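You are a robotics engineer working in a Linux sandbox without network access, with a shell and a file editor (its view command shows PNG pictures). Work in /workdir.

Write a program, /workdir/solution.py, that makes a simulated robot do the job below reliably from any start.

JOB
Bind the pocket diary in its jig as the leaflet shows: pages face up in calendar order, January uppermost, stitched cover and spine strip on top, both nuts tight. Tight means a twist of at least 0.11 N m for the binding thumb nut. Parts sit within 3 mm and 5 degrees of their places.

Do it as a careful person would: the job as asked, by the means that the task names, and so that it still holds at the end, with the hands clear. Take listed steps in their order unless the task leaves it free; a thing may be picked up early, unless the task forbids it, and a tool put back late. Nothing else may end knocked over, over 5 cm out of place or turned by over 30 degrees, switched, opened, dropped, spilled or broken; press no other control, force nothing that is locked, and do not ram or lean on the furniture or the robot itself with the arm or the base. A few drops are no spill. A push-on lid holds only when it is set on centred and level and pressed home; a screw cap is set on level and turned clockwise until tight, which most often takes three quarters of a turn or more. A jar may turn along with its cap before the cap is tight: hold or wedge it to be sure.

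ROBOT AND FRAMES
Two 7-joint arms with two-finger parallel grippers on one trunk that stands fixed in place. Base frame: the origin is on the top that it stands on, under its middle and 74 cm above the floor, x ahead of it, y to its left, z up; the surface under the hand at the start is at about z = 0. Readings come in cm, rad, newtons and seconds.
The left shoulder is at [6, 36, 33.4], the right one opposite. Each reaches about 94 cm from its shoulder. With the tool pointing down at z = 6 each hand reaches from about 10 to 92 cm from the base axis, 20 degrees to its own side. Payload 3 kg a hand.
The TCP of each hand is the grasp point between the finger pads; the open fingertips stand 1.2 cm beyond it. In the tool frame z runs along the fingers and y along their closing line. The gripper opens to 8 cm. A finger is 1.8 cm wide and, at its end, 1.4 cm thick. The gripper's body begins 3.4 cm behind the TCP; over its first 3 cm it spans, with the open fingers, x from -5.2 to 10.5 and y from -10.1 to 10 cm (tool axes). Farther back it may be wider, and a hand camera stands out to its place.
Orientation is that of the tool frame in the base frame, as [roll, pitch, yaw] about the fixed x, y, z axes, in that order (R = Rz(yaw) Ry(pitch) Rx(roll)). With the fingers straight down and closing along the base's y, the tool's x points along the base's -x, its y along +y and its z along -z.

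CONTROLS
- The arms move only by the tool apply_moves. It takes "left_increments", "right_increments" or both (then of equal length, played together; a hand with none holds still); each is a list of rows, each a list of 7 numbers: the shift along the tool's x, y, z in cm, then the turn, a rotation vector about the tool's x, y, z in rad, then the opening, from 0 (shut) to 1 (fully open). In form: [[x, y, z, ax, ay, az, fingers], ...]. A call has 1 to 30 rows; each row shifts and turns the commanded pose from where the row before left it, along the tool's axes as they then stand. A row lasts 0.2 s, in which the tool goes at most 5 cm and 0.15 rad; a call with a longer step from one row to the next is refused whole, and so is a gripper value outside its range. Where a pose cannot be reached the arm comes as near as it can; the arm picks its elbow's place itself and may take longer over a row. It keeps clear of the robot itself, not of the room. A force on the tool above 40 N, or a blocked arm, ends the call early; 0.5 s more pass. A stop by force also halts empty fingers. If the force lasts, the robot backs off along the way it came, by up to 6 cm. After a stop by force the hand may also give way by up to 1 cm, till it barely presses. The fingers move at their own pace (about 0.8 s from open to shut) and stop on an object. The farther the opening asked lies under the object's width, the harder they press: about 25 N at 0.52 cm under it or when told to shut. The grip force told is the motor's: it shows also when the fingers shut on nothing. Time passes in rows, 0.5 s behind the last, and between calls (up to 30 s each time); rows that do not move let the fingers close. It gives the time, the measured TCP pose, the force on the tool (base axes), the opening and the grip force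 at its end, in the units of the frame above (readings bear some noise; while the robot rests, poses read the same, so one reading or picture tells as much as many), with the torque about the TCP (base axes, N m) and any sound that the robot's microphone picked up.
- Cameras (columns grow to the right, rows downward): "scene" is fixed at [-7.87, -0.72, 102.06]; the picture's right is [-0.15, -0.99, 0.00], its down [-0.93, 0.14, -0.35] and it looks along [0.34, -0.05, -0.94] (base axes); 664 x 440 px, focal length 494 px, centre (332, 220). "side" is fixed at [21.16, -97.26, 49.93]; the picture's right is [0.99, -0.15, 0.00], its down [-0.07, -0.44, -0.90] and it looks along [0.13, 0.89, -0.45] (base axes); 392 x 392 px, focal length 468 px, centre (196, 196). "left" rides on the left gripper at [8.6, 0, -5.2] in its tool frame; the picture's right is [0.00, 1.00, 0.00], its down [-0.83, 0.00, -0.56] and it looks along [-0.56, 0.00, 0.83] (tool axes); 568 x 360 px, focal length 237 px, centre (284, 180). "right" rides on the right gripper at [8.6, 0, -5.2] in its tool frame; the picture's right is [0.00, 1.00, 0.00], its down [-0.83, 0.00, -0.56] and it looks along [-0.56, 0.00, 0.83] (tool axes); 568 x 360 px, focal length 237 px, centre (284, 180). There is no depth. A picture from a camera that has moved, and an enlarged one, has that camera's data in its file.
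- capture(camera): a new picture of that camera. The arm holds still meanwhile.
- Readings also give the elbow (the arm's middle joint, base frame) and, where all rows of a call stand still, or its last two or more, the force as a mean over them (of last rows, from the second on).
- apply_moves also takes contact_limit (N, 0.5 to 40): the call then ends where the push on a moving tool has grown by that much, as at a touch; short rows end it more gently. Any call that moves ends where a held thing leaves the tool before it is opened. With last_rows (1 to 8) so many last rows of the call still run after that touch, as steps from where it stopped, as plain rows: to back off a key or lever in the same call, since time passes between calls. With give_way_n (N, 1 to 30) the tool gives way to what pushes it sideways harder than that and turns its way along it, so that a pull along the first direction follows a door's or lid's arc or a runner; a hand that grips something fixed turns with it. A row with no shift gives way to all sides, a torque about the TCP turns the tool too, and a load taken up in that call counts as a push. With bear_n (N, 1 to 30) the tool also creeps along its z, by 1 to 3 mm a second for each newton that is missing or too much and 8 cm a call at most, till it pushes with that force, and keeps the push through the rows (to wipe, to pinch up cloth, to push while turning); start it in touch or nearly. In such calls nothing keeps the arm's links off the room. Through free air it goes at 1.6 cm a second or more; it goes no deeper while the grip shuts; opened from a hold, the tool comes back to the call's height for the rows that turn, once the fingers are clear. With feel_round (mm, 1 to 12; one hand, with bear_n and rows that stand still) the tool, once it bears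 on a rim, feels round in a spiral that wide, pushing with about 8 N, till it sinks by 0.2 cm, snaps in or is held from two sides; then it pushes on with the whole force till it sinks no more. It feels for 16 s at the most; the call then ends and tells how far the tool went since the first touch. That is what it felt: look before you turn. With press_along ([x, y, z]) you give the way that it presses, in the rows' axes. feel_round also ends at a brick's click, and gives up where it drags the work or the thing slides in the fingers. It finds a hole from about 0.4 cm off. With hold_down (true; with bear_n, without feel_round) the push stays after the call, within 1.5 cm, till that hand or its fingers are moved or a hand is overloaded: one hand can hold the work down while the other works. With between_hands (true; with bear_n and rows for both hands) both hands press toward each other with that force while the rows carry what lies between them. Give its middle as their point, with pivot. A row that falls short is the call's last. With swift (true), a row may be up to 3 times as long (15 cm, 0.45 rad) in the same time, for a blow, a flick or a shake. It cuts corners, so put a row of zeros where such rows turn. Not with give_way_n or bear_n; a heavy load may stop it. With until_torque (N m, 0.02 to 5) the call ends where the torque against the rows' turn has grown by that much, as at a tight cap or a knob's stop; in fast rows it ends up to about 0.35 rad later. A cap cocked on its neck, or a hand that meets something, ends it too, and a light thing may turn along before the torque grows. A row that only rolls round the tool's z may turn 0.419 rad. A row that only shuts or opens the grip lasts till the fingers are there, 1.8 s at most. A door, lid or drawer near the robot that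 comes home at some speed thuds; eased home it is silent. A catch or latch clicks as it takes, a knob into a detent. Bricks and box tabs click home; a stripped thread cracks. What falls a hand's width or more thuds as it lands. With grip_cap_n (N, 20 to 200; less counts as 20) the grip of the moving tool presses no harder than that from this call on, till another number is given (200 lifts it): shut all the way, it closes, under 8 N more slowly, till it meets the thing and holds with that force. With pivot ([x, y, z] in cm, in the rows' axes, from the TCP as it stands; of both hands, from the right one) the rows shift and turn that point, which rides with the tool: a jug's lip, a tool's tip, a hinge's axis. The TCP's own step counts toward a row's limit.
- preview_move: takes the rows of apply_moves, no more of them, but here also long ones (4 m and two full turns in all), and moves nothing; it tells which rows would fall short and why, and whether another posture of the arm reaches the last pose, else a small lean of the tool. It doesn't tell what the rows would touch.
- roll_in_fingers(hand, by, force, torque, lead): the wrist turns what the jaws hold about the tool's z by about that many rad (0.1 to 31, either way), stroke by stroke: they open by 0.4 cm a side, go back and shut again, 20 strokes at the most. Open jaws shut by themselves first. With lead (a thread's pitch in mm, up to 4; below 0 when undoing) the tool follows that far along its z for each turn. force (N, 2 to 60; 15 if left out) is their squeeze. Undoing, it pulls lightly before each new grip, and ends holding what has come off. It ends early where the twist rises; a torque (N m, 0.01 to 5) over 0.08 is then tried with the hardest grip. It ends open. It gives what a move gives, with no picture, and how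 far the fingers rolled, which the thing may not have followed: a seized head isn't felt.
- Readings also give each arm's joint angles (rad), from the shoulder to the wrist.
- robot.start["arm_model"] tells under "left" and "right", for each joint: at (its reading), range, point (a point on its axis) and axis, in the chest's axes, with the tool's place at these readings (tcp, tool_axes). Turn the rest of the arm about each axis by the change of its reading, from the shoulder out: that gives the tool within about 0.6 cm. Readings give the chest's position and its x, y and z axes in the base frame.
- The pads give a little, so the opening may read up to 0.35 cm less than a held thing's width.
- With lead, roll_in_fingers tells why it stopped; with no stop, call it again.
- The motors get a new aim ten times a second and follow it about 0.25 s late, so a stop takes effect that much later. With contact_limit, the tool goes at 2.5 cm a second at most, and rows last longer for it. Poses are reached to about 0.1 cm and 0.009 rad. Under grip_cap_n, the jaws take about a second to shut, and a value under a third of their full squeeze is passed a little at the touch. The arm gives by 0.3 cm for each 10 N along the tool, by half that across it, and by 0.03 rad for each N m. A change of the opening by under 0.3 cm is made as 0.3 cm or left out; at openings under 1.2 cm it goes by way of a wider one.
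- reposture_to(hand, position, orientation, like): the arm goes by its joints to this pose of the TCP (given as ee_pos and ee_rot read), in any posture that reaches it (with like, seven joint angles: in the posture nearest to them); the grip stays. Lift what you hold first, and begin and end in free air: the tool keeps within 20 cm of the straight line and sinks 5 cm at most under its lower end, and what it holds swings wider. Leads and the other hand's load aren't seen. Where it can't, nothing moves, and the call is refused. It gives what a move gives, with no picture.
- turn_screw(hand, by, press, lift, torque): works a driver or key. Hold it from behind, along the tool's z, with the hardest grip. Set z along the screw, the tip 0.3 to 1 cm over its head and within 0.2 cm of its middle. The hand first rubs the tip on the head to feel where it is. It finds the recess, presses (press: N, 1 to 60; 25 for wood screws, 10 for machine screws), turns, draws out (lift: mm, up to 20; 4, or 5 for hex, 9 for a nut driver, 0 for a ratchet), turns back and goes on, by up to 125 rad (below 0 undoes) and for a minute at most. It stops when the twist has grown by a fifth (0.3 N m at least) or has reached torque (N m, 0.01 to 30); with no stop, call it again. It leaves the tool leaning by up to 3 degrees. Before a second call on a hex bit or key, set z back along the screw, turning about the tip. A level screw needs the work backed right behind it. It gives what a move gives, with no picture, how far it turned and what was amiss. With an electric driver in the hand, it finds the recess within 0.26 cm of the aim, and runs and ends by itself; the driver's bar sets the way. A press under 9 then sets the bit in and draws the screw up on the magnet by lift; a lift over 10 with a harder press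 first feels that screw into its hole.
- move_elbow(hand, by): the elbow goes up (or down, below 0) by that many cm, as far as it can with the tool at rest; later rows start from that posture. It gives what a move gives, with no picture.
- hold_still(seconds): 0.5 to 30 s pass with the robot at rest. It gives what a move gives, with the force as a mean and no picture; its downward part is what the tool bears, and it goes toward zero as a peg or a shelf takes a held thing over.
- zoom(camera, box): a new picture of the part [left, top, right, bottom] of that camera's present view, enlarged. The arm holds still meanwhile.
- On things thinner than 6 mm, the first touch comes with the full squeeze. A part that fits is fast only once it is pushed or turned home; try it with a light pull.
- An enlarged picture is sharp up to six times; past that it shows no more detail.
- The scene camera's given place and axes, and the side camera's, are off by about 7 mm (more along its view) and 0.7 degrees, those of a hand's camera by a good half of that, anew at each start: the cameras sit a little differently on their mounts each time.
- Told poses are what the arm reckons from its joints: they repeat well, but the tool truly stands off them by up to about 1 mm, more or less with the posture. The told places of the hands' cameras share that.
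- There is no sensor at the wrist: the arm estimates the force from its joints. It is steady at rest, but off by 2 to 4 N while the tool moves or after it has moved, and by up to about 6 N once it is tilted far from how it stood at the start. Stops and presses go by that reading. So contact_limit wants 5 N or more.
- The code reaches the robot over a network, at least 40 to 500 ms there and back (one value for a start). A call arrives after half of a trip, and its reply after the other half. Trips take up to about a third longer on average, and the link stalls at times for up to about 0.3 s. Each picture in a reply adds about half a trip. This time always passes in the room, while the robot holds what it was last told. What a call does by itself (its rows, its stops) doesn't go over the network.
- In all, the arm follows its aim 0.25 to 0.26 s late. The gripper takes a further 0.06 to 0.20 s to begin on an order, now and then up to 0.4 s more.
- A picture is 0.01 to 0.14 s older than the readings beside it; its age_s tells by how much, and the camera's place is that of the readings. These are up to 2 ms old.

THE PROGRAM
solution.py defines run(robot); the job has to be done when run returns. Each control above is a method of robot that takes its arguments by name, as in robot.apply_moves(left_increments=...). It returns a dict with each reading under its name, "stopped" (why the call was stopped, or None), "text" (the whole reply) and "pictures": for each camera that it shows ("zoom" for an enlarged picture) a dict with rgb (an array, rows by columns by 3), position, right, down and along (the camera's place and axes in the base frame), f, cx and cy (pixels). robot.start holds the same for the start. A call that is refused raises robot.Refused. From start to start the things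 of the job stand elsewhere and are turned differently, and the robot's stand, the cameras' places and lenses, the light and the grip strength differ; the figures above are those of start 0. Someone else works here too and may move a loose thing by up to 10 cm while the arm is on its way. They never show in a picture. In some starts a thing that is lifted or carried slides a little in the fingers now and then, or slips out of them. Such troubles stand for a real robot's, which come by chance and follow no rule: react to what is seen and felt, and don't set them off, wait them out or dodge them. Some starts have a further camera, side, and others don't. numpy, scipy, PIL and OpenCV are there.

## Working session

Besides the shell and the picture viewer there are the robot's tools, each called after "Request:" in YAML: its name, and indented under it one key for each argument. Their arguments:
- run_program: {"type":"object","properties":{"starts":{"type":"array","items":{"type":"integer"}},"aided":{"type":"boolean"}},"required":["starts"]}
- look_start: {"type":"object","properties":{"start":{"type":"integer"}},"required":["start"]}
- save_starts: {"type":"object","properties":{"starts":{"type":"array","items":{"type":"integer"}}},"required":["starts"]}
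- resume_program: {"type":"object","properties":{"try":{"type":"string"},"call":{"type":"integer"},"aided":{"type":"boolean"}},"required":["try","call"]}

Start 0 reads:
clock: 0.0
left_ee_pos: [53.55, 19.98, 33.31]
left_ee_rot: [-3.142, 0.002, -3.14]
left_force: [0.0, 0.0, 0.0]
left_wrist_torque: [0.0, 0.0, 0.0]
left_width: 8.0
left_gripper_force: 0.1
left_joint angles: [0.222, -0.136, 0.099, 2.224, 0.016, 1.052, 0.316]
left_elbow: [9.61, 34.3, 65.8]
right_ee_pos: [50.28, -33.08, 27.7]
right_ee_rot: [-3.141, 0.0, 3.142]
right_force: [0.0, 0.0, 0.0]
right_wrist_torque: [0.0, 0.0, 0.0]
right_width: 8.0
right_gripper_force: 0.1
right_joint angles: [-0.014, -0.241, 0.079, 2.489, 0.023, 0.894, 0.047]
right_elbow: [6.5, -35.42, 66.1]
chest position: [0.01, 0.0, 33.4]
chest axes: [[1.0, 0.0, 0.0], [0.0, 1.0, 0.0], [0.0, 0.0, 1.0]]
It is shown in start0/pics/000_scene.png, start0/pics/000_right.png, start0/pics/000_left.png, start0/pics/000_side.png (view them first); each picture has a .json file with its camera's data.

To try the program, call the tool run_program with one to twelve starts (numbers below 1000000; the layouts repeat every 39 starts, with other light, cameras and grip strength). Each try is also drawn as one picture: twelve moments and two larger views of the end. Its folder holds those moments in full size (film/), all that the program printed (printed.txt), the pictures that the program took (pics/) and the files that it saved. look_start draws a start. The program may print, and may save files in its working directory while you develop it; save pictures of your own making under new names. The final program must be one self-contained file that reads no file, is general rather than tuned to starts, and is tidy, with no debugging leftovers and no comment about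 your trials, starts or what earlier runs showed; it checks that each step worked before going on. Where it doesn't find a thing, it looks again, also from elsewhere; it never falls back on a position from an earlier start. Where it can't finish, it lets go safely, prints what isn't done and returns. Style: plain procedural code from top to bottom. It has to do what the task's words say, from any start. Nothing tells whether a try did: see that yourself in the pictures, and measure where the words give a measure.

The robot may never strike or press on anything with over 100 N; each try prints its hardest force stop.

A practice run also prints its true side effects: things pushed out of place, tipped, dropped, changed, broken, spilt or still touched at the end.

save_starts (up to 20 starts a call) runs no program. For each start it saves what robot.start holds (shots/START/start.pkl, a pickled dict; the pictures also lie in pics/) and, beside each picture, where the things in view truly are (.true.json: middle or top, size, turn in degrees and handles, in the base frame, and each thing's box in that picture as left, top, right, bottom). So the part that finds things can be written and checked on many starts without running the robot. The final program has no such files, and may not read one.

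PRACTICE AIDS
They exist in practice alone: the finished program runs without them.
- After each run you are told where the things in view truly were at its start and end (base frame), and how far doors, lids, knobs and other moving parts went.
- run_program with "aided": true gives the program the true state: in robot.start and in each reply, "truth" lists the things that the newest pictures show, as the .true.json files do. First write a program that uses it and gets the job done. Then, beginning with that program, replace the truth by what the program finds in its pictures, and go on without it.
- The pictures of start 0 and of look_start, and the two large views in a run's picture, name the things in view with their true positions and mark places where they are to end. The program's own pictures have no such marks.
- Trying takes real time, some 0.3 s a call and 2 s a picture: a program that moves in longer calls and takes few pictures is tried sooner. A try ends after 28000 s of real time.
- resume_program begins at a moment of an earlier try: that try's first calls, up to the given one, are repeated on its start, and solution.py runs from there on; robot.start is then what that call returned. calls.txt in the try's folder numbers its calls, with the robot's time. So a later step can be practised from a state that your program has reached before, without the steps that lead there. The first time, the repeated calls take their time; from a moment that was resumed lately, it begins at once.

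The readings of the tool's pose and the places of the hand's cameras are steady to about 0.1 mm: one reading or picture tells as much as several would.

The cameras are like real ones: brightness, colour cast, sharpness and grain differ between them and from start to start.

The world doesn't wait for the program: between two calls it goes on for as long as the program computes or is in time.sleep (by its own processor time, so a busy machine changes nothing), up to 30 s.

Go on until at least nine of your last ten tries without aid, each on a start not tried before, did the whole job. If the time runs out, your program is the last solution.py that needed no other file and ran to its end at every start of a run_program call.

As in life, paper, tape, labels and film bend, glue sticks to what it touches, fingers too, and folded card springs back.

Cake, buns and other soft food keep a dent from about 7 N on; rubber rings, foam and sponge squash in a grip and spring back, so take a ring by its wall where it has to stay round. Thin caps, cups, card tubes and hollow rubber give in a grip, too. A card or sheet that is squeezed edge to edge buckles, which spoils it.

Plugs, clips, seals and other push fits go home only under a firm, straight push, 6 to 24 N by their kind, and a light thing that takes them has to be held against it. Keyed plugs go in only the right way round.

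```bash
cd /workdir; ls -laR . | head -50; cat start0/pics/*.json; nproc; free -g; python3 -V
```

```text
.:
total 16
drwxr-xr-x  4 agent agent 4096 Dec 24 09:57 .
drwxr-xr-x 22 root  root  4096 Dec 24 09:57 ..
drwxr-xr-x  2 agent agent 4096 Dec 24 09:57 pics
drwxr-xr-x  3 agent agent 4096 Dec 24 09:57 start0

./pics:
total 8
drwxr-xr-x 2 agent agent 4096 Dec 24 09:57 .
drwxr-xr-x 4 agent agent 4096 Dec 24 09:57 ..

./start0:
total 12
drwxr-xr-x 3 agent agent 4096 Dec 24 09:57 .
drwxr-xr-x 4 agent agent 4096 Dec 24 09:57 ..
drwxr-xr-x 2 agent agent 4096 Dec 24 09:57 pics

./start0/pics:
total 1164
drwxr-xr-x 2 agent agent   4096 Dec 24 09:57 .
drwxr-xr-x 3 agent agent   4096 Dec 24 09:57 ..
-rw-r--r-- 1 agent agent    191 Jan  1  1970 000_left.json
-rw-r--r-- 1 agent agent 216596 Jan  1  1970 000_left.png
-rw-r--r-- 1 agent agent    194 Jan  1  1970 000_right.json
-rw-r--r-- 1 agent agent 272084 Jan  1  1970 000_right.png
-rw-r--r-- 1 agent agent    195 Jan  1  1970 000_scene.json
-rw-r--r-- 1 agent agent 446949 Jan  1  1970 000_scene.png
-rw-r--r-- 1 agent agent    195 Jan  1  1970 000_side.json
-rw-r--r-- 1 agent agent 223788 Jan  1  1970 000_side.png
{"position": [44.96, 19.96, 38.67], "right": [-0.002, 1.0, 0.0001], "down": [0.8253, 0.0017, 0.5647], "along": [0.5647, 0.0013, -0.8253], "f": 236.9, "cx": 284.0, "cy": 180.0, "age_s": 0.042}{"position": [41.6, -33.13, 32.96], "right": [-0.0004, 1.0, -0.0014], "down": [0.8257, 0.0012, 0.5641], "along": [0.5641, -0.0009, -0.8257], "f": 236.9, "cx": 284.0, "cy": 180.0, "age_s": 0.023}{"position": [-7.87, -0.72, 102.06], "right": [-0.1531, -0.9882, 0.0], "down": [-0.9272, 0.1437, -0.346], "along": [0.3419, -0.053, -0.9382], "f": 493.9, "cx": 332.0, "cy": 220.0, "age_s": 0.037}{"position": [21.16, -97.26, 49.93], "right": [0.9888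, -0.1495, 0.0], "down": [-0.0666, -0.4409, -0.8951], "along": [0.1338, 0.885, -0.4459], "f": 467.7, "cx": 196.0, "cy": 196.0, "age_s": 0.042}2
               total        used        free      shared  buff/cache   available
Mem:               3           0           3           0           0           3
Swap:              0           0           0
Python 3.13.15
```

View /workdir/start0/pics/000_scene.png

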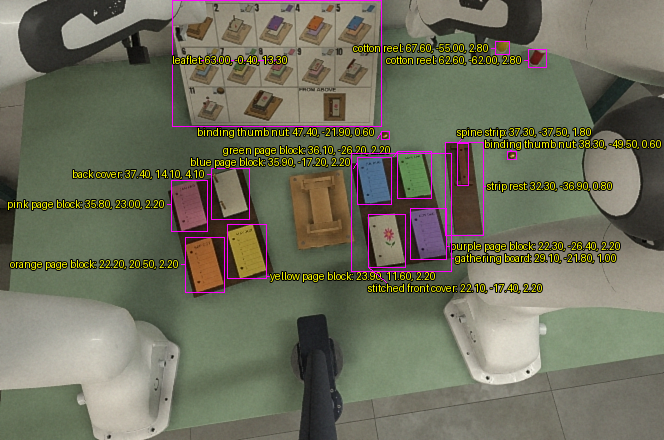

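View /workdir/start0/pics/000_right.png

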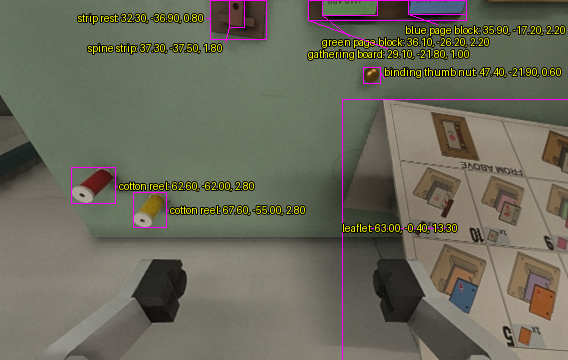

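View /workdir/start0/pics/000_left.png

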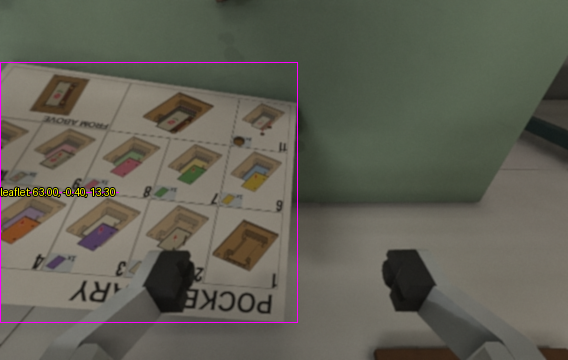

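View /workdir/start0/pics/000_side.png

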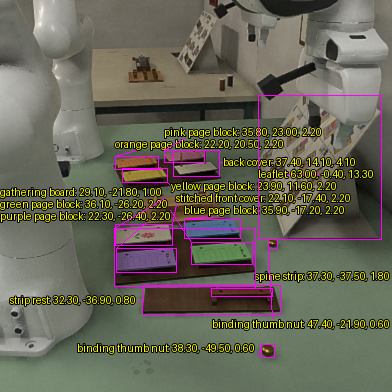

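Request:
save_starts:
  starts: [0,1,2,3,4,5,6,7,8,9,10,11,12,13,14,15,16,17,18,19]

```text
shots/0: start.pkl, pics/000_scene.true.json, pics/000_right.true.json, pics/000_left.true.json, pics/000_side.true.json
shots/1: start.pkl, pics/000_scene.true.json, pics/000_right.true.json, pics/000_left.true.json, pics/000_side.true.json
shots/2: start.pkl, pics/000_scene.true.json, pics/000_right.true.json, pics/000_left.true.json, pics/000_side.true.json
shots/3: start.pkl, pics/000_scene.true.json, pics/000_right.true.json, pics/000_left.true.json, pics/000_side.true.json
shots/4: start.pkl, pics/000_scene.true.json, pics/000_right.true.json, pics/000_left.true.json, pics/000_side.true.json
shots/5: start.pkl, pics/000_scene.true.json, pics/000_right.true.json, pics/000_left.true.json, pics/000_side.true.json
shots/6: start.pkl, pics/000_scene.true.json, pics/000_right.true.json, pics/000_left.true.json, pics/000_side.true.json
shots/7: start.pkl, pics/000_scene.true.json, pics/000_right.true.json, pics/000_left.true.json, pics/000_side.true.json
shots/8: start.pkl, pics/000_scene.true.json, pics/000_right.true.json, pics/000_left.true.json, pics/000_side.true.json
shots/9: start.pkl, pics/000_scene.true.json, pics/000_right.true.json, pics/000_left.true.json, pics/000_side.true.json
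shots/10: start.pkl, pics/000_scene.true.json, pics/000_right.true.json, pics/000_left.true.json, pics/000_side.true.json
shots/11: start.pkl, pics/000_scene.true.json, pics/000_right.true.json, pics/000_left.true.json, pics/000_side.true.json
shots/12: start.pkl, pics/000_scene.true.json, pics/000_right.true.json, pics/000_left.true.json, pics/000_side.true.json
shots/13: start.pkl, pics/000_scene.true.json, pics/000_right.true.json, pics/000_left.true.json, pics/000_side.true.json
shots/14: start.pkl, pics/000_scene.true.json, pics/000_right.true.json, pics/000_left.true.json, pics/000_side.true.json
shots/15: start.pkl, pics/000_scene.true.json, pics/000_right.true.json, pics/000_left.true.json, pics/000_side.true.json
shots/16: start.pkl, pics/000_scene.true.json, pics/000_right.true.json, pics/000_left.true.json, pics/000_side.true.json
shots/17: start.pkl, pics/000_scene.true.json, pics/000_right.true.json, pics/000_left.true.json, pics/000_side.true.json
shots/18: start.pkl, pics/000_scene.true.json, pics/000_right.true.json, pics/000_left.true.json, pics/000_side.true.json
shots/19: start.pkl, pics/000_scene.true.json, pics/000_right.true.json, pics/000_left.true.json, pics/000_side.true.json
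```

Request:
look_start:
  start: 1

```text
clock: 0.0
left_ee_pos: [53.37, 0.46, 35.37]
left_ee_rot: [-3.142, -0.002, 3.141]
left_force: [0.0, 0.0, 0.0]
left_wrist_torque: [0.0, 0.0, 0.0]
left_width: 8.0
left_gripper_force: 0.1
left_joint angles: [0.586, 0.119, 0.061, 1.862, -0.009, 1.162, 0.649]
left_elbow: [15.68, 29.02, 63.79]
right_ee_pos: [47.08, -34.25, 30.37]
right_ee_rot: [3.141, 0.0, 3.14]
right_force: [0.0, 0.0, 0.0]
right_wrist_torque: [0.0, 0.0, 0.0]
right_width: 8.0
right_gripper_force: 0.0
right_joint angles: [0.038, -0.38, 0.003, 2.548, 0.002, 0.974, 0.042]
right_elbow: [1.91, -36.13, 65.83]
chest position: [-0.02, -0.0, 33.39]
chest axes: [[1.0, 0.0, 0.0], [0.0, 1.0, 0.0], [0.0, 0.0, 1.0]]
pictures: runs/002_start1/pics/000_scene.png, runs/002_start1/pics/000_right.png, runs/002_start1/pics/000_left.png, runs/002_start1/pics/000_side.png
```

```bash
cd /workdir; cat shots/0/pics/000_scene.true.json | python3 -m json.tool | tr -d ' \n' | sed 's/},{/},\n{/g'; echo; python3 -c "
import pickle
d=pickle.load(open('shots/0/start.pkl','rb'))
for k,v in d.items():
    if k!='pictures': print(k, v)
    else:
        for c,p in v.items(): print(c, {a:(b if a!='rgb' else b.shape) for a,b in p.items()})
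"; pip list 2>/dev/null
```

```text
{"time_s":0.0,"things":[{"name":"backcover","centre":[37.4,14.1,4.1],"size":[5.8,10.8,4.2],"yaw":-80.0,"tilt":0,"foot_top_z":[2.0,6.2],"box":[211,168,249,219]},
{"name":"purplepageblock","centre":[22.3,-26.4,2.2],"size":[5.5,10.4,0.4],"yaw":-89.0,"tilt":0,"foot_top_z":[2.0,2.4],"box":[410,208,446,259]},
{"name":"orangepageblock","centre":[22.2,20.5,2.2],"size":[5.5,10.4,0.4],"yaw":-80.0,"tilt":0,"foot_top_z":[2.0,2.4],"box":[185,237,224,292]},
{"name":"bluepageblock","centre":[35.9,-17.2,2.2],"size":[5.5,10.4,0.4],"yaw":-89.0,"tilt":0,"foot_top_z":[2.0,2.4],"box":[357,157,391,204]},
{"name":"yellowpageblock","centre":[23.9,11.6,2.2],"size":[5.5,10.4,0.4],"yaw":-80.0,"tilt":0,"foot_top_z":[2.0,2.4],"box":[227,224,266,278]},
{"name":"greenpageblock","centre":[36.1,-26.2,2.2],"size":[5.5,10.4,0.4],"yaw":-89.0,"tilt":0,"foot_top_z":[2.0,2.4],"box":[397,151,431,198]},
{"name":"pinkpageblock","centre":[35.8,23.0,2.2],"size":[5.5,10.4,0.4],"yaw":-80.0,"tilt":0,"foot_top_z":[2.0,2.4],"box":[171,180,207,231]},
{"name":"stitchedfrontcover","centre":[22.1,-17.4,2.2],"size":[5.8,10.8,0.3],"yaw":-89.0,"tilt":0,"foot_top_z":[2.0,2.3],"box":[368,214,405,267]},
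{"name":"spinestrip","centre":[37.3,-37.5,1.8],"size":[1.5,10.0,0.4],"yaw":-97.0,"tilt":0,"foot_top_z":[1.6,2.0],"box":[457,143,468,185]},
{"name":"bindingthumbnut","centre":[47.4,-21.9,0.6],"size":[1.8,1.8,1.2],"yaw":-172.0,"tilt":0,"foot_top_z":[0.0,1.3],"box":[381,131,389,139]},
{"name":"bindingthumbnut","centre":[38.3,-49.5,0.6],"size":[1.8,1.8,1.2],"yaw":-27.0,"tilt":0,"foot_top_z":[0.0,1.3],"box":[507,151,516,159]},
{"name":"striprest","centre":[32.3,-36.9,0.8],"size":[6.0,22.0,1.6],"yaw":-97.0,"tilt":0,"foot_top_z":[0.0,1.6],"box":[445,142,483,235]},
{"name":"leaflet","centre":[63.0,-0.4,13.3],"size":[42.0,19.3,26.5],"yaw":-98.0,"tilt":0,"foot_top_z":[0.0,26.5],"box":[172,0,381,126]},
{"name":"gatheringboard","centre":[29.1,-21.8,1.0],"size":[17.0,25.0,2.0],"yaw":-89.0,"tilt":0,"foot_top_z":[0.0,2.0],"box":[351,153,451,271]},
{"name":"cottonreel","centre":[67.6,-55.0,2.8],"size":[2.8,2.7,5.6],"yaw":-90.0,"tilt":0,"foot_top_z":[0.0,5.6],"box":[495,41,509,54]},
{"name":"cottonreel","centre":[62.6,-62.0,2.8],"size":[2.8,2.7,5.6],"yaw":-90.0,"tilt":0,"foot_top_z":[0.0,5.6],"box":[528,49,546,67]}]}
stopped None
text clock: 0.0
left_ee_pos: [53.55, 19.98, 33.31]
left_ee_rot: [-3.142, 0.002, -3.14]
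left_force: [0.0, 0.0, 0.0]
left_wrist_torque: [0.0, 0.0, 0.0]
left_width: 8.0
left_gripper_force: 0.1
left_joint angles: [0.222, -0.136, 0.099, 2.224, 0.016, 1.052, 0.316]
left_elbow: [9.61, 34.3, 65.8]
right_ee_pos: [50.28, -33.08, 27.7]
right_ee_rot: [-3.141, 0.0, 3.142]
right_force: [0.0, 0.0, 0.0]
right_wrist_torque: [0.0, 0.0, 0.0]
right_width: 8.0
right_gripper_force: 0.1
right_joint angles: [-0.014, -0.241, 0.079, 2.489, 0.023, 0.894, 0.047]
right_elbow: [6.5, -35.42, 66.1]
chest position: [0.01, 0.0, 33.4]
chest axes: [[1.0, 0.0, 0.0], [0.0, 1.0, 0.0], [0.0, 0.0, 1.0]]
clock 0.0
left_ee_pos [53.55, 19.98, 33.31]
left_ee_rot [-3.142, 0.002, -3.14]
left_force [0.0, 0.0, 0.0]
left_wrist_torque [0.0, 0.0, 0.0]
left_width 8.0
left_gripper_force 0.1
left_joint angles [0.222, -0.136, 0.099, 2.224, 0.016, 1.052, 0.316]
left_elbow [9.61, 34.3, 65.8]
right_ee_pos [50.28, -33.08, 27.7]
right_ee_rot [-3.141, 0.0, 3.142]
right_force [0.0, 0.0, 0.0]
right_wrist_torque [0.0, 0.0, 0.0]
right_width 8.0
right_gripper_force 0.1
right_joint angles [-0.014, -0.241, 0.079, 2.489, 0.023, 0.894, 0.047]
right_elbow [6.5, -35.42, 66.1]
chest position [0.01, 0.0, 33.4]
chest axes [[1.0, 0.0, 0.0], [0.0, 1.0, 0.0], [0.0, 0.0, 1.0]]
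scene {'position': array([ -7.87,  -0.72, 102.06]), 'right': array([-0.1531, -0.9882,  0.    ]), 'down': array([-0.9272,  0.1437, -0.346 ]), 'along': array([ 0.3419, -0.053 , -0.9382]), 'f': 493.9, 'cx': 332.0, 'cy': 220.0, 'age_s': 0.037, 'rgb': (440, 664, 3)}
right {'position': array([ 41.6 , -33.13,  32.96]), 'right': array([-4.0e-04,  1.0e+00, -1.4e-03]), 'down': array([0.8257, 0.0012, 0.5641]), 'along': array([ 0.5641, -0.0009, -0.8257]), 'f': 236.9, 'cx': 284.0, 'cy': 180.0, 'age_s': 0.023, 'rgb': (360, 568, 3)}
left {'position': array([44.96, 19.96, 38.67]), 'right': array([-2.e-03,  1.e+00,  1.e-04]), 'down': array([0.8253, 0.0017, 0.5647]), 'along': array([ 0.5647,  0.0013, -0.8253]), 'f': 236.9, 'cx': 284.0, 'cy': 180.0, 'age_s': 0.042, 'rgb': (360, 568, 3)}
side {'position': array([ 21.16, -97.26,  49.93]), 'right': array([ 0.9888, -0.1495,  0.    ]), 'down': array([-0.0666, -0.4409, -0.8951]), 'along': array([ 0.1338,  0.885 , -0.4459]), 'f': 467.7, 'cx': 196.0, 'cy': 196.0, 'age_s': 0.042, 'rgb': (392, 392, 3)}
arm_model {'left': {'at': [0.22201, -0.13614, 0.10018, 2.2232, 0.01484, 1.05313, 0.31573], 'range': [[-2.86234, 2.86234], [-1.72788, 1.72788], [-2.86234, 2.86234], [0.10472, 3.03687], [-2.86234, 2.86234], [-0.57596, 3.12414], [-3.64774, 2.07694]], 'point': [[6.0, 36.0, 0.0], [6.0, 36.0, 0.0], [1.82, 36.94, 31.31], [9.57, 34.35, 32.43], [45.16, 22.68, 20.62], [45.16, 22.68, 20.62], [53.54, 19.96, 9.93]], 'axis': [[0.0, 0.0, -1.0], [0.2202, 0.9755, 0.0], [0.1324, -0.0299, -0.9907], [0.3156, 0.9488, 0.0136], [-0.827, 0.2681, 0.4941], [0.3087, 0.9512, 0.0006], [-0.001, -0.0004, 1.0]], 'slides': [False, False, False, False, False, False, False], 'tcp': [53.55, 19.97, -0.07], 'tool_axes': [[-1.0, -0.0019, -0.001], [-0.0019, 1.0, 0.0004], [0.001, 0.0004, -1.0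]]}, 'right': {'at': [-0.01379, -0.24103, 0.07854, 2.48866, 0.02304, 0.89308, 0.04765], 'range': [[-2.86234, 2.86234], [-1.72788, 1.72788], [-2.86234, 2.86234], [0.10472, 3.03687], [-2.86234, 2.86234], [-0.57596, 3.12414], [-3.64774, 2.07694]], 'point': [[6.0, -36.0, 0.0], [6.0, -36.0, 0.0], [-1.54, -35.9, 30.69], [6.45, -35.36, 32.65], [41.49, -33.5, 15.01], [41.49, -33.5, 15.01], [50.29, -33.08, 4.31]], 'axis': [[0.0, 0.0, 1.0], [0.0138, 0.9999, 0.0], [-0.2386, 0.0033, 0.9711], [-0.0625, 0.9979, -0.0187], [0.7783, 0.037, -0.6269], [-0.0481, 0.9988, -0.0008], [0.0002, -0.0008, -1.0]], 'slides': [False, False, False, False, False, False, False], 'tcp': [50.29, -33.09, -5.69], 'tool_axes': [[-1.0, -0.0005, -0.0002], [-0.0005, 1.0, -0.0008], [0.0002, -0.0008, -1.0]]}}
```

View /workdir/runs/002_start1/pics/000_scene.png

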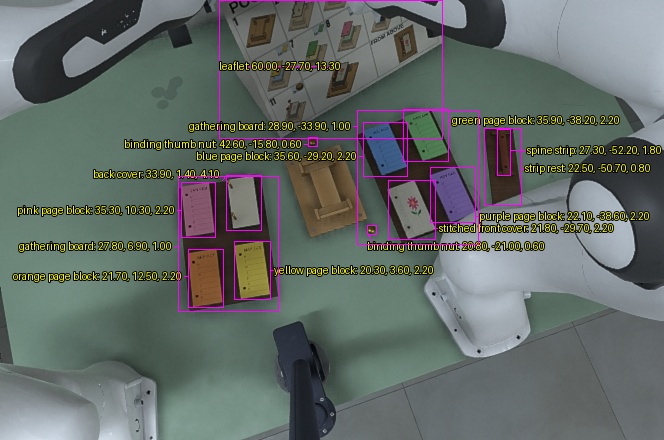

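Request:
save_starts:
  starts: [20,21,22,23,24,25,26,27,28,29,30,31,32,33,34,35,36,37,38,39]

```text
shots/20: start.pkl, pics/000_scene.true.json, pics/000_right.true.json, pics/000_left.true.json, pics/000_side.true.json
shots/21: start.pkl, pics/000_scene.true.json, pics/000_right.true.json, pics/000_left.true.json, pics/000_side.true.json
shots/22: start.pkl, pics/000_scene.true.json, pics/000_right.true.json, pics/000_left.true.json, pics/000_side.true.json
shots/23: start.pkl, pics/000_scene.true.json, pics/000_right.true.json, pics/000_left.true.json, pics/000_side.true.json
shots/24: start.pkl, pics/000_scene.true.json, pics/000_right.true.json, pics/000_left.true.json, pics/000_side.true.json
shots/25: start.pkl, pics/000_scene.true.json, pics/000_right.true.json, pics/000_left.true.json, pics/000_side.true.json
shots/26: start.pkl, pics/000_scene.true.json, pics/000_right.true.json, pics/000_left.true.json, pics/000_side.true.json
shots/27: start.pkl, pics/000_scene.true.json, pics/000_right.true.json, pics/000_left.true.json, pics/000_side.true.json
shots/28: start.pkl, pics/000_scene.true.json, pics/000_right.true.json, pics/000_left.true.json, pics/000_side.true.json
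shots/29: start.pkl, pics/000_scene.true.json, pics/000_right.true.json, pics/000_left.true.json, pics/000_side.true.json
shots/30: start.pkl, pics/000_scene.true.json, pics/000_right.true.json, pics/000_left.true.json, pics/000_side.true.json
shots/31: start.pkl, pics/000_scene.true.json, pics/000_right.true.json, pics/000_left.true.json, pics/000_side.true.json
shots/32: start.pkl, pics/000_scene.true.json, pics/000_right.true.json, pics/000_left.true.json, pics/000_side.true.json
shots/33: start.pkl, pics/000_scene.true.json, pics/000_right.true.json, pics/000_left.true.json, pics/000_side.true.json
shots/34: start.pkl, pics/000_scene.true.json, pics/000_right.true.json, pics/000_left.true.json, pics/000_side.true.json
shots/35: start.pkl, pics/000_scene.true.json, pics/000_right.true.json, pics/000_left.true.json, pics/000_side.true.json
shots/36: start.pkl, pics/000_scene.true.json, pics/000_right.true.json, pics/000_left.true.json, pics/000_side.true.json
shots/37: start.pkl, pics/000_scene.true.json, pics/000_right.true.json, pics/000_left.true.json, pics/000_side.true.json
shots/38: start.pkl, pics/000_scene.true.json, pics/000_right.true.json, pics/000_left.true.json, pics/000_side.true.json
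shots/39: start.pkl, pics/000_scene.true.json, pics/000_right.true.json, pics/000_left.true.json, pics/000_side.true.json
```

```bash
cd /workdir; mkdir -p view; cat > mont.py <<'E'
import pickle,sys,numpy as np,cv2
from PIL import Image
def load(s): return pickle.load(open(f'shots/{s}/start.pkl','rb'))
for k in range(0,40,6):
    ims=[]
    for s in range(k,k+6):
        if s>=40: ims.append(np.zeros((440,664,3),np.uint8)); continue
        im=load(s)['pictures']['scene']['rgb'].copy()
        im=cv2.resize(im,(664,440))
        cv2.putText(im,str(s),(10,430),0,1,(255,255,0),2)
        ims.append(im)
    Image.fromarray(np.vstack([np.hstack(ims[i:i+3]) for i in (0,3)])).save(f'view/m{k}.png')
for s in range(40):
    d=load(s); print(s,{c:(p['rgb'].shape[:2],p['f'],p['position'].round(0).tolist()) for c,p in d['pictures'].items() if c in('scene','side')}, d['pictures']['left']['rgb'].shape,d['pictures']['left']['f'],d['chest position'])
E
python3 mont.py
```

```text
0 {'scene': ((440, 664), 493.9, [-8.0, -1.0, 102.0]), 'side': ((392, 392), 467.7, [21.0, -97.0, 50.0])} (360, 568, 3) 236.9 [0.01, 0.0, 33.4]
1 {'scene': ((440, 664), 525.3, [-2.0, -5.0, 101.0]), 'side': ((392, 392), 381.6, [20.0, -102.0, 53.0])} (360, 568, 3) 236.9 [-0.02, -0.0, 33.39]
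2 {'scene': ((440, 664), 466.7, [-0.0, -15.0, 105.0]), 'side': ((392, 392), 404.1, [64.0, 70.0, 49.0])} (360, 568, 3) 236.9 [-0.01, 0.01, 33.42]
3 {'scene': ((440, 664), 604.4, [1.0, 16.0, 101.0]), 'side': ((392, 392), 484.1, [61.0, 92.0, 39.0])} (360, 568, 3) 236.9 [-0.0, -0.01, 33.4]
4 {'scene': ((440, 664), 595.0, [-3.0, 14.0, 137.0]), 'side': ((392, 392), 426.5, [52.0, -80.0, 35.0])} (360, 568, 3) 236.9 [-0.01, -0.01, 33.4]
5 {'scene': ((440, 664), 532.5, [-5.0, -4.0, 105.0]), 'side': ((392, 392), 437.5, [35.0, -86.0, 32.0])} (360, 568, 3) 236.9 [0.01, -0.01, 33.41]
6 {'scene': ((440, 664), 442.0, [28.0, 7.0, 108.0]), 'side': ((392, 392), 454.2, [14.0, -82.0, 40.0])} (360, 568, 3) 236.9 [-0.02, 0.01, 33.39]
7 {'scene': ((440, 664), 604.4, [-7.0, 2.0, 104.0]), 'side': ((392, 392), 480.6, [27.0, 94.0, 35.0])} (360, 568, 3) 236.9 [0.01, 0.01, 33.41]
8 {'scene': ((440, 664), 479.0, [29.0, 17.0, 109.0]), 'side': ((392, 392), 538.5, [-62.0, 190.0, 78.0])} (360, 568, 3) 236.9 [0.01, 0.01, 33.38]
9 {'scene': ((440, 664), 604.4, [-10.0, -12.0, 136.0]), 'side': ((392, 392), 476.5, [23.0, 83.0, 44.0])} (360, 568, 3) 236.9 [-0.01, 0.0, 33.41]
10 {'scene': ((440, 664), 604.4, [13.0, -5.0, 110.0]), 'side': ((392, 392), 328.4, [6.0, 74.0, 64.0])} (360, 568, 3) 236.9 [-0.0, 0.01, 33.39]
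11 {'scene': ((440, 664), 570.0, [1.0, -2.0, 98.0]), 'side': ((392, 392), 487.9, [5.0, -75.0, 34.0])} (360, 568, 3) 236.9 [0.01, 0.0, 33.42]
12 {'scene': ((440, 664), 517.7, [3.0, -8.0, 107.0]), 'side': ((392, 392), 511.7, [5.0, 91.0, 40.0])} (360, 568, 3) 236.9 [0.02, -0.01, 33.39]
13 {'scene': ((440, 664), 592.4, [11.0, -13.0, 109.0]), 'side': ((392, 392), 538.5, [11.0, -96.0, 39.0])} (360, 568, 3) 236.9 [-0.01, 0.01, 33.41]
14 {'scene': ((440, 664), 604.4, [0.0, -12.0, 110.0]), 'side': ((392, 392), 447.4, [33.0, 90.0, 38.0])} (360, 568, 3) 236.9 [-0.0, -0.0, 33.41]
15 {'scene': ((440, 664), 573.2, [-9.0, -4.0, 106.0]), 'side': ((392, 392), 496.4, [14.0, 97.0, 46.0])} (360, 568, 3) 236.9 [0.0, -0.02, 33.41]
16 {'scene': ((440, 664), 538.4, [5.0, -4.0, 103.0]), 'side': ((392, 392), 538.5, [-32.0, 151.0, 65.0])} (360, 568, 3) 236.9 [-0.01, -0.02, 33.4]
17 {'scene': ((440, 664), 546.2, [6.0, -10.0, 112.0]), 'side': ((392, 392), 511.1, [42.0, -99.0, 47.0])} (360, 568, 3) 236.9 [0.0, 0.0, 33.39]
18 {'scene': ((440, 664), 501.1, [24.0, 21.0, 102.0]), 'side': ((392, 392), 333.3, [1.0, 84.0, 33.0])} (360, 568, 3) 236.9 [0.0, 0.0, 33.4]
19 {'scene': ((440, 664), 604.4, [0.0, 14.0, 139.0]), 'side': ((392, 392), 443.0, [15.0, 91.0, 39.0])} (360, 568, 3) 236.9 [0.0, 0.0, 33.41]
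20 {'scene': ((440, 664), 529.1, [-3.0, -0.0, 98.0]), 'side': ((392, 392), 538.5, [26.0, 110.0, 67.0])} (360, 568, 3) 236.9 [0.01, 0.01, 33.39]
21 {'scene': ((440, 664), 594.2, [-8.0, -3.0, 100.0]), 'side': ((392, 392), 508.4, [11.0, -98.0, 37.0])} (360, 568, 3) 236.9 [0.01, 0.0, 33.4]
22 {'scene': ((440, 664), 425.6, [-3.0, 1.0, 106.0]), 'side': ((392, 392), 503.5, [23.0, -105.0, 44.0])} (360, 568, 3) 236.9 [0.01, -0.02, 33.41]
23 {'scene': ((440, 664), 488.1, [16.0, -4.0, 105.0]), 'side': ((392, 392), 505.3, [9.0, -88.0, 34.0])} (360, 568, 3) 236.9 [0.01, -0.0, 33.39]
24 {'scene': ((440, 664), 489.3, [32.0, 13.0, 107.0]), 'side': ((392, 392), 381.8, [16.0, 80.0, 34.0])} (360, 568, 3) 236.9 [-0.01, -0.02, 33.4]
25 {'scene': ((440, 664), 501.2, [8.0, 21.0, 97.0]), 'side': ((392, 392), 484.2, [19.0, 83.0, 39.0])} (360, 568, 3) 236.9 [-0.0, 0.01, 33.4]
26 {'scene': ((440, 664), 553.0, [-2.0, -3.0, 106.0]), 'side': ((392, 392), 538.5, [25.0, -129.0, 69.0])} (360, 568, 3) 236.9 [-0.01, -0.01, 33.39]
27 {'scene': ((440, 664), 594.8, [-3.0, 9.0, 102.0]), 'side': ((392, 392), 501.9, [12.0, 103.0, 40.0])} (360, 568, 3) 236.9 [0.01, -0.0, 33.41]
28 {'scene': ((440, 664), 553.6, [15.0, -35.0, 108.0]), 'side': ((392, 392), 510.8, [-32.0, 31.0, 40.0])} (360, 568, 3) 236.9 [-0.0, -0.01, 33.4]
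29 {'scene': ((440, 664), 472.6, [46.0, -51.0, 110.0]), 'side': ((392, 392), 538.5, [10.0, -126.0, 35.0])} (360, 568, 3) 236.9 [-0.0, 0.0, 33.41]
30 {'scene': ((440, 664), 603.9, [3.0, -13.0, 106.0]), 'side': ((392, 392), 503.6, [48.0, -92.0, 49.0])} (360, 568, 3) 236.9 [-0.02, -0.01, 33.4]
31 {'scene': ((440, 664), 397.9, [-5.0, -1.0, 104.0]), 'side': ((392, 392), 510.3, [54.0, 72.0, 56.0])} (360, 568, 3) 236.9 [-0.01, -0.01, 33.41]
32 {'scene': ((440, 664), 604.4, [-3.0, 9.0, 101.0]), 'side': ((392, 392), 420.1, [37.0, -77.0, 45.0])} (360, 568, 3) 236.9 [0.02, -0.01, 33.41]
33 {'scene': ((440, 664), 489.6, [7.0, -10.0, 107.0]), 'side': ((392, 392), 468.7, [59.0, -119.0, 35.0])} (360, 568, 3) 236.9 [-0.01, -0.0, 33.42]
34 {'scene': ((440, 664), 560.2, [3.0, 2.0, 102.0]), 'side': ((392, 392), 530.8, [6.0, -82.0, 34.0])} (360, 568, 3) 236.9 [-0.01, 0.01, 33.4]
35 {'scene': ((440, 664), 602.8, [-9.0, -9.0, 102.0]), 'side': ((392, 392), 538.5, [27.0, -129.0, 68.0])} (360, 568, 3) 236.9 [0.01, 0.0, 33.4]
36 {'scene': ((440, 664), 604.4, [7.0, 7.0, 102.0]), 'side': ((392, 392), 465.1, [27.0, -81.0, 43.0])} (360, 568, 3) 236.9 [0.0, 0.01, 33.41]
37 {'scene': ((440, 664), 591.8, [8.0, 12.0, 101.0]), 'side': ((392, 392), 477.2, [12.0, -80.0, 50.0])} (360, 568, 3) 236.9 [-0.0, -0.01, 33.42]
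38 {'scene': ((440, 664), 604.4, [8.0, 2.0, 104.0]), 'side': ((392, 392), 538.5, [60.0, 80.0, 45.0])} (360, 568, 3) 236.9 [-0.01, 0.0, 33.4]
39 {'scene': ((440, 664), 575.7, [-1.0, -8.0, 105.0]), 'side': ((392, 392), 538.5, [9.0, 75.0, 40.0])} (360, 568, 3) 236.9 [0.0, 0.0, 33.39]
```

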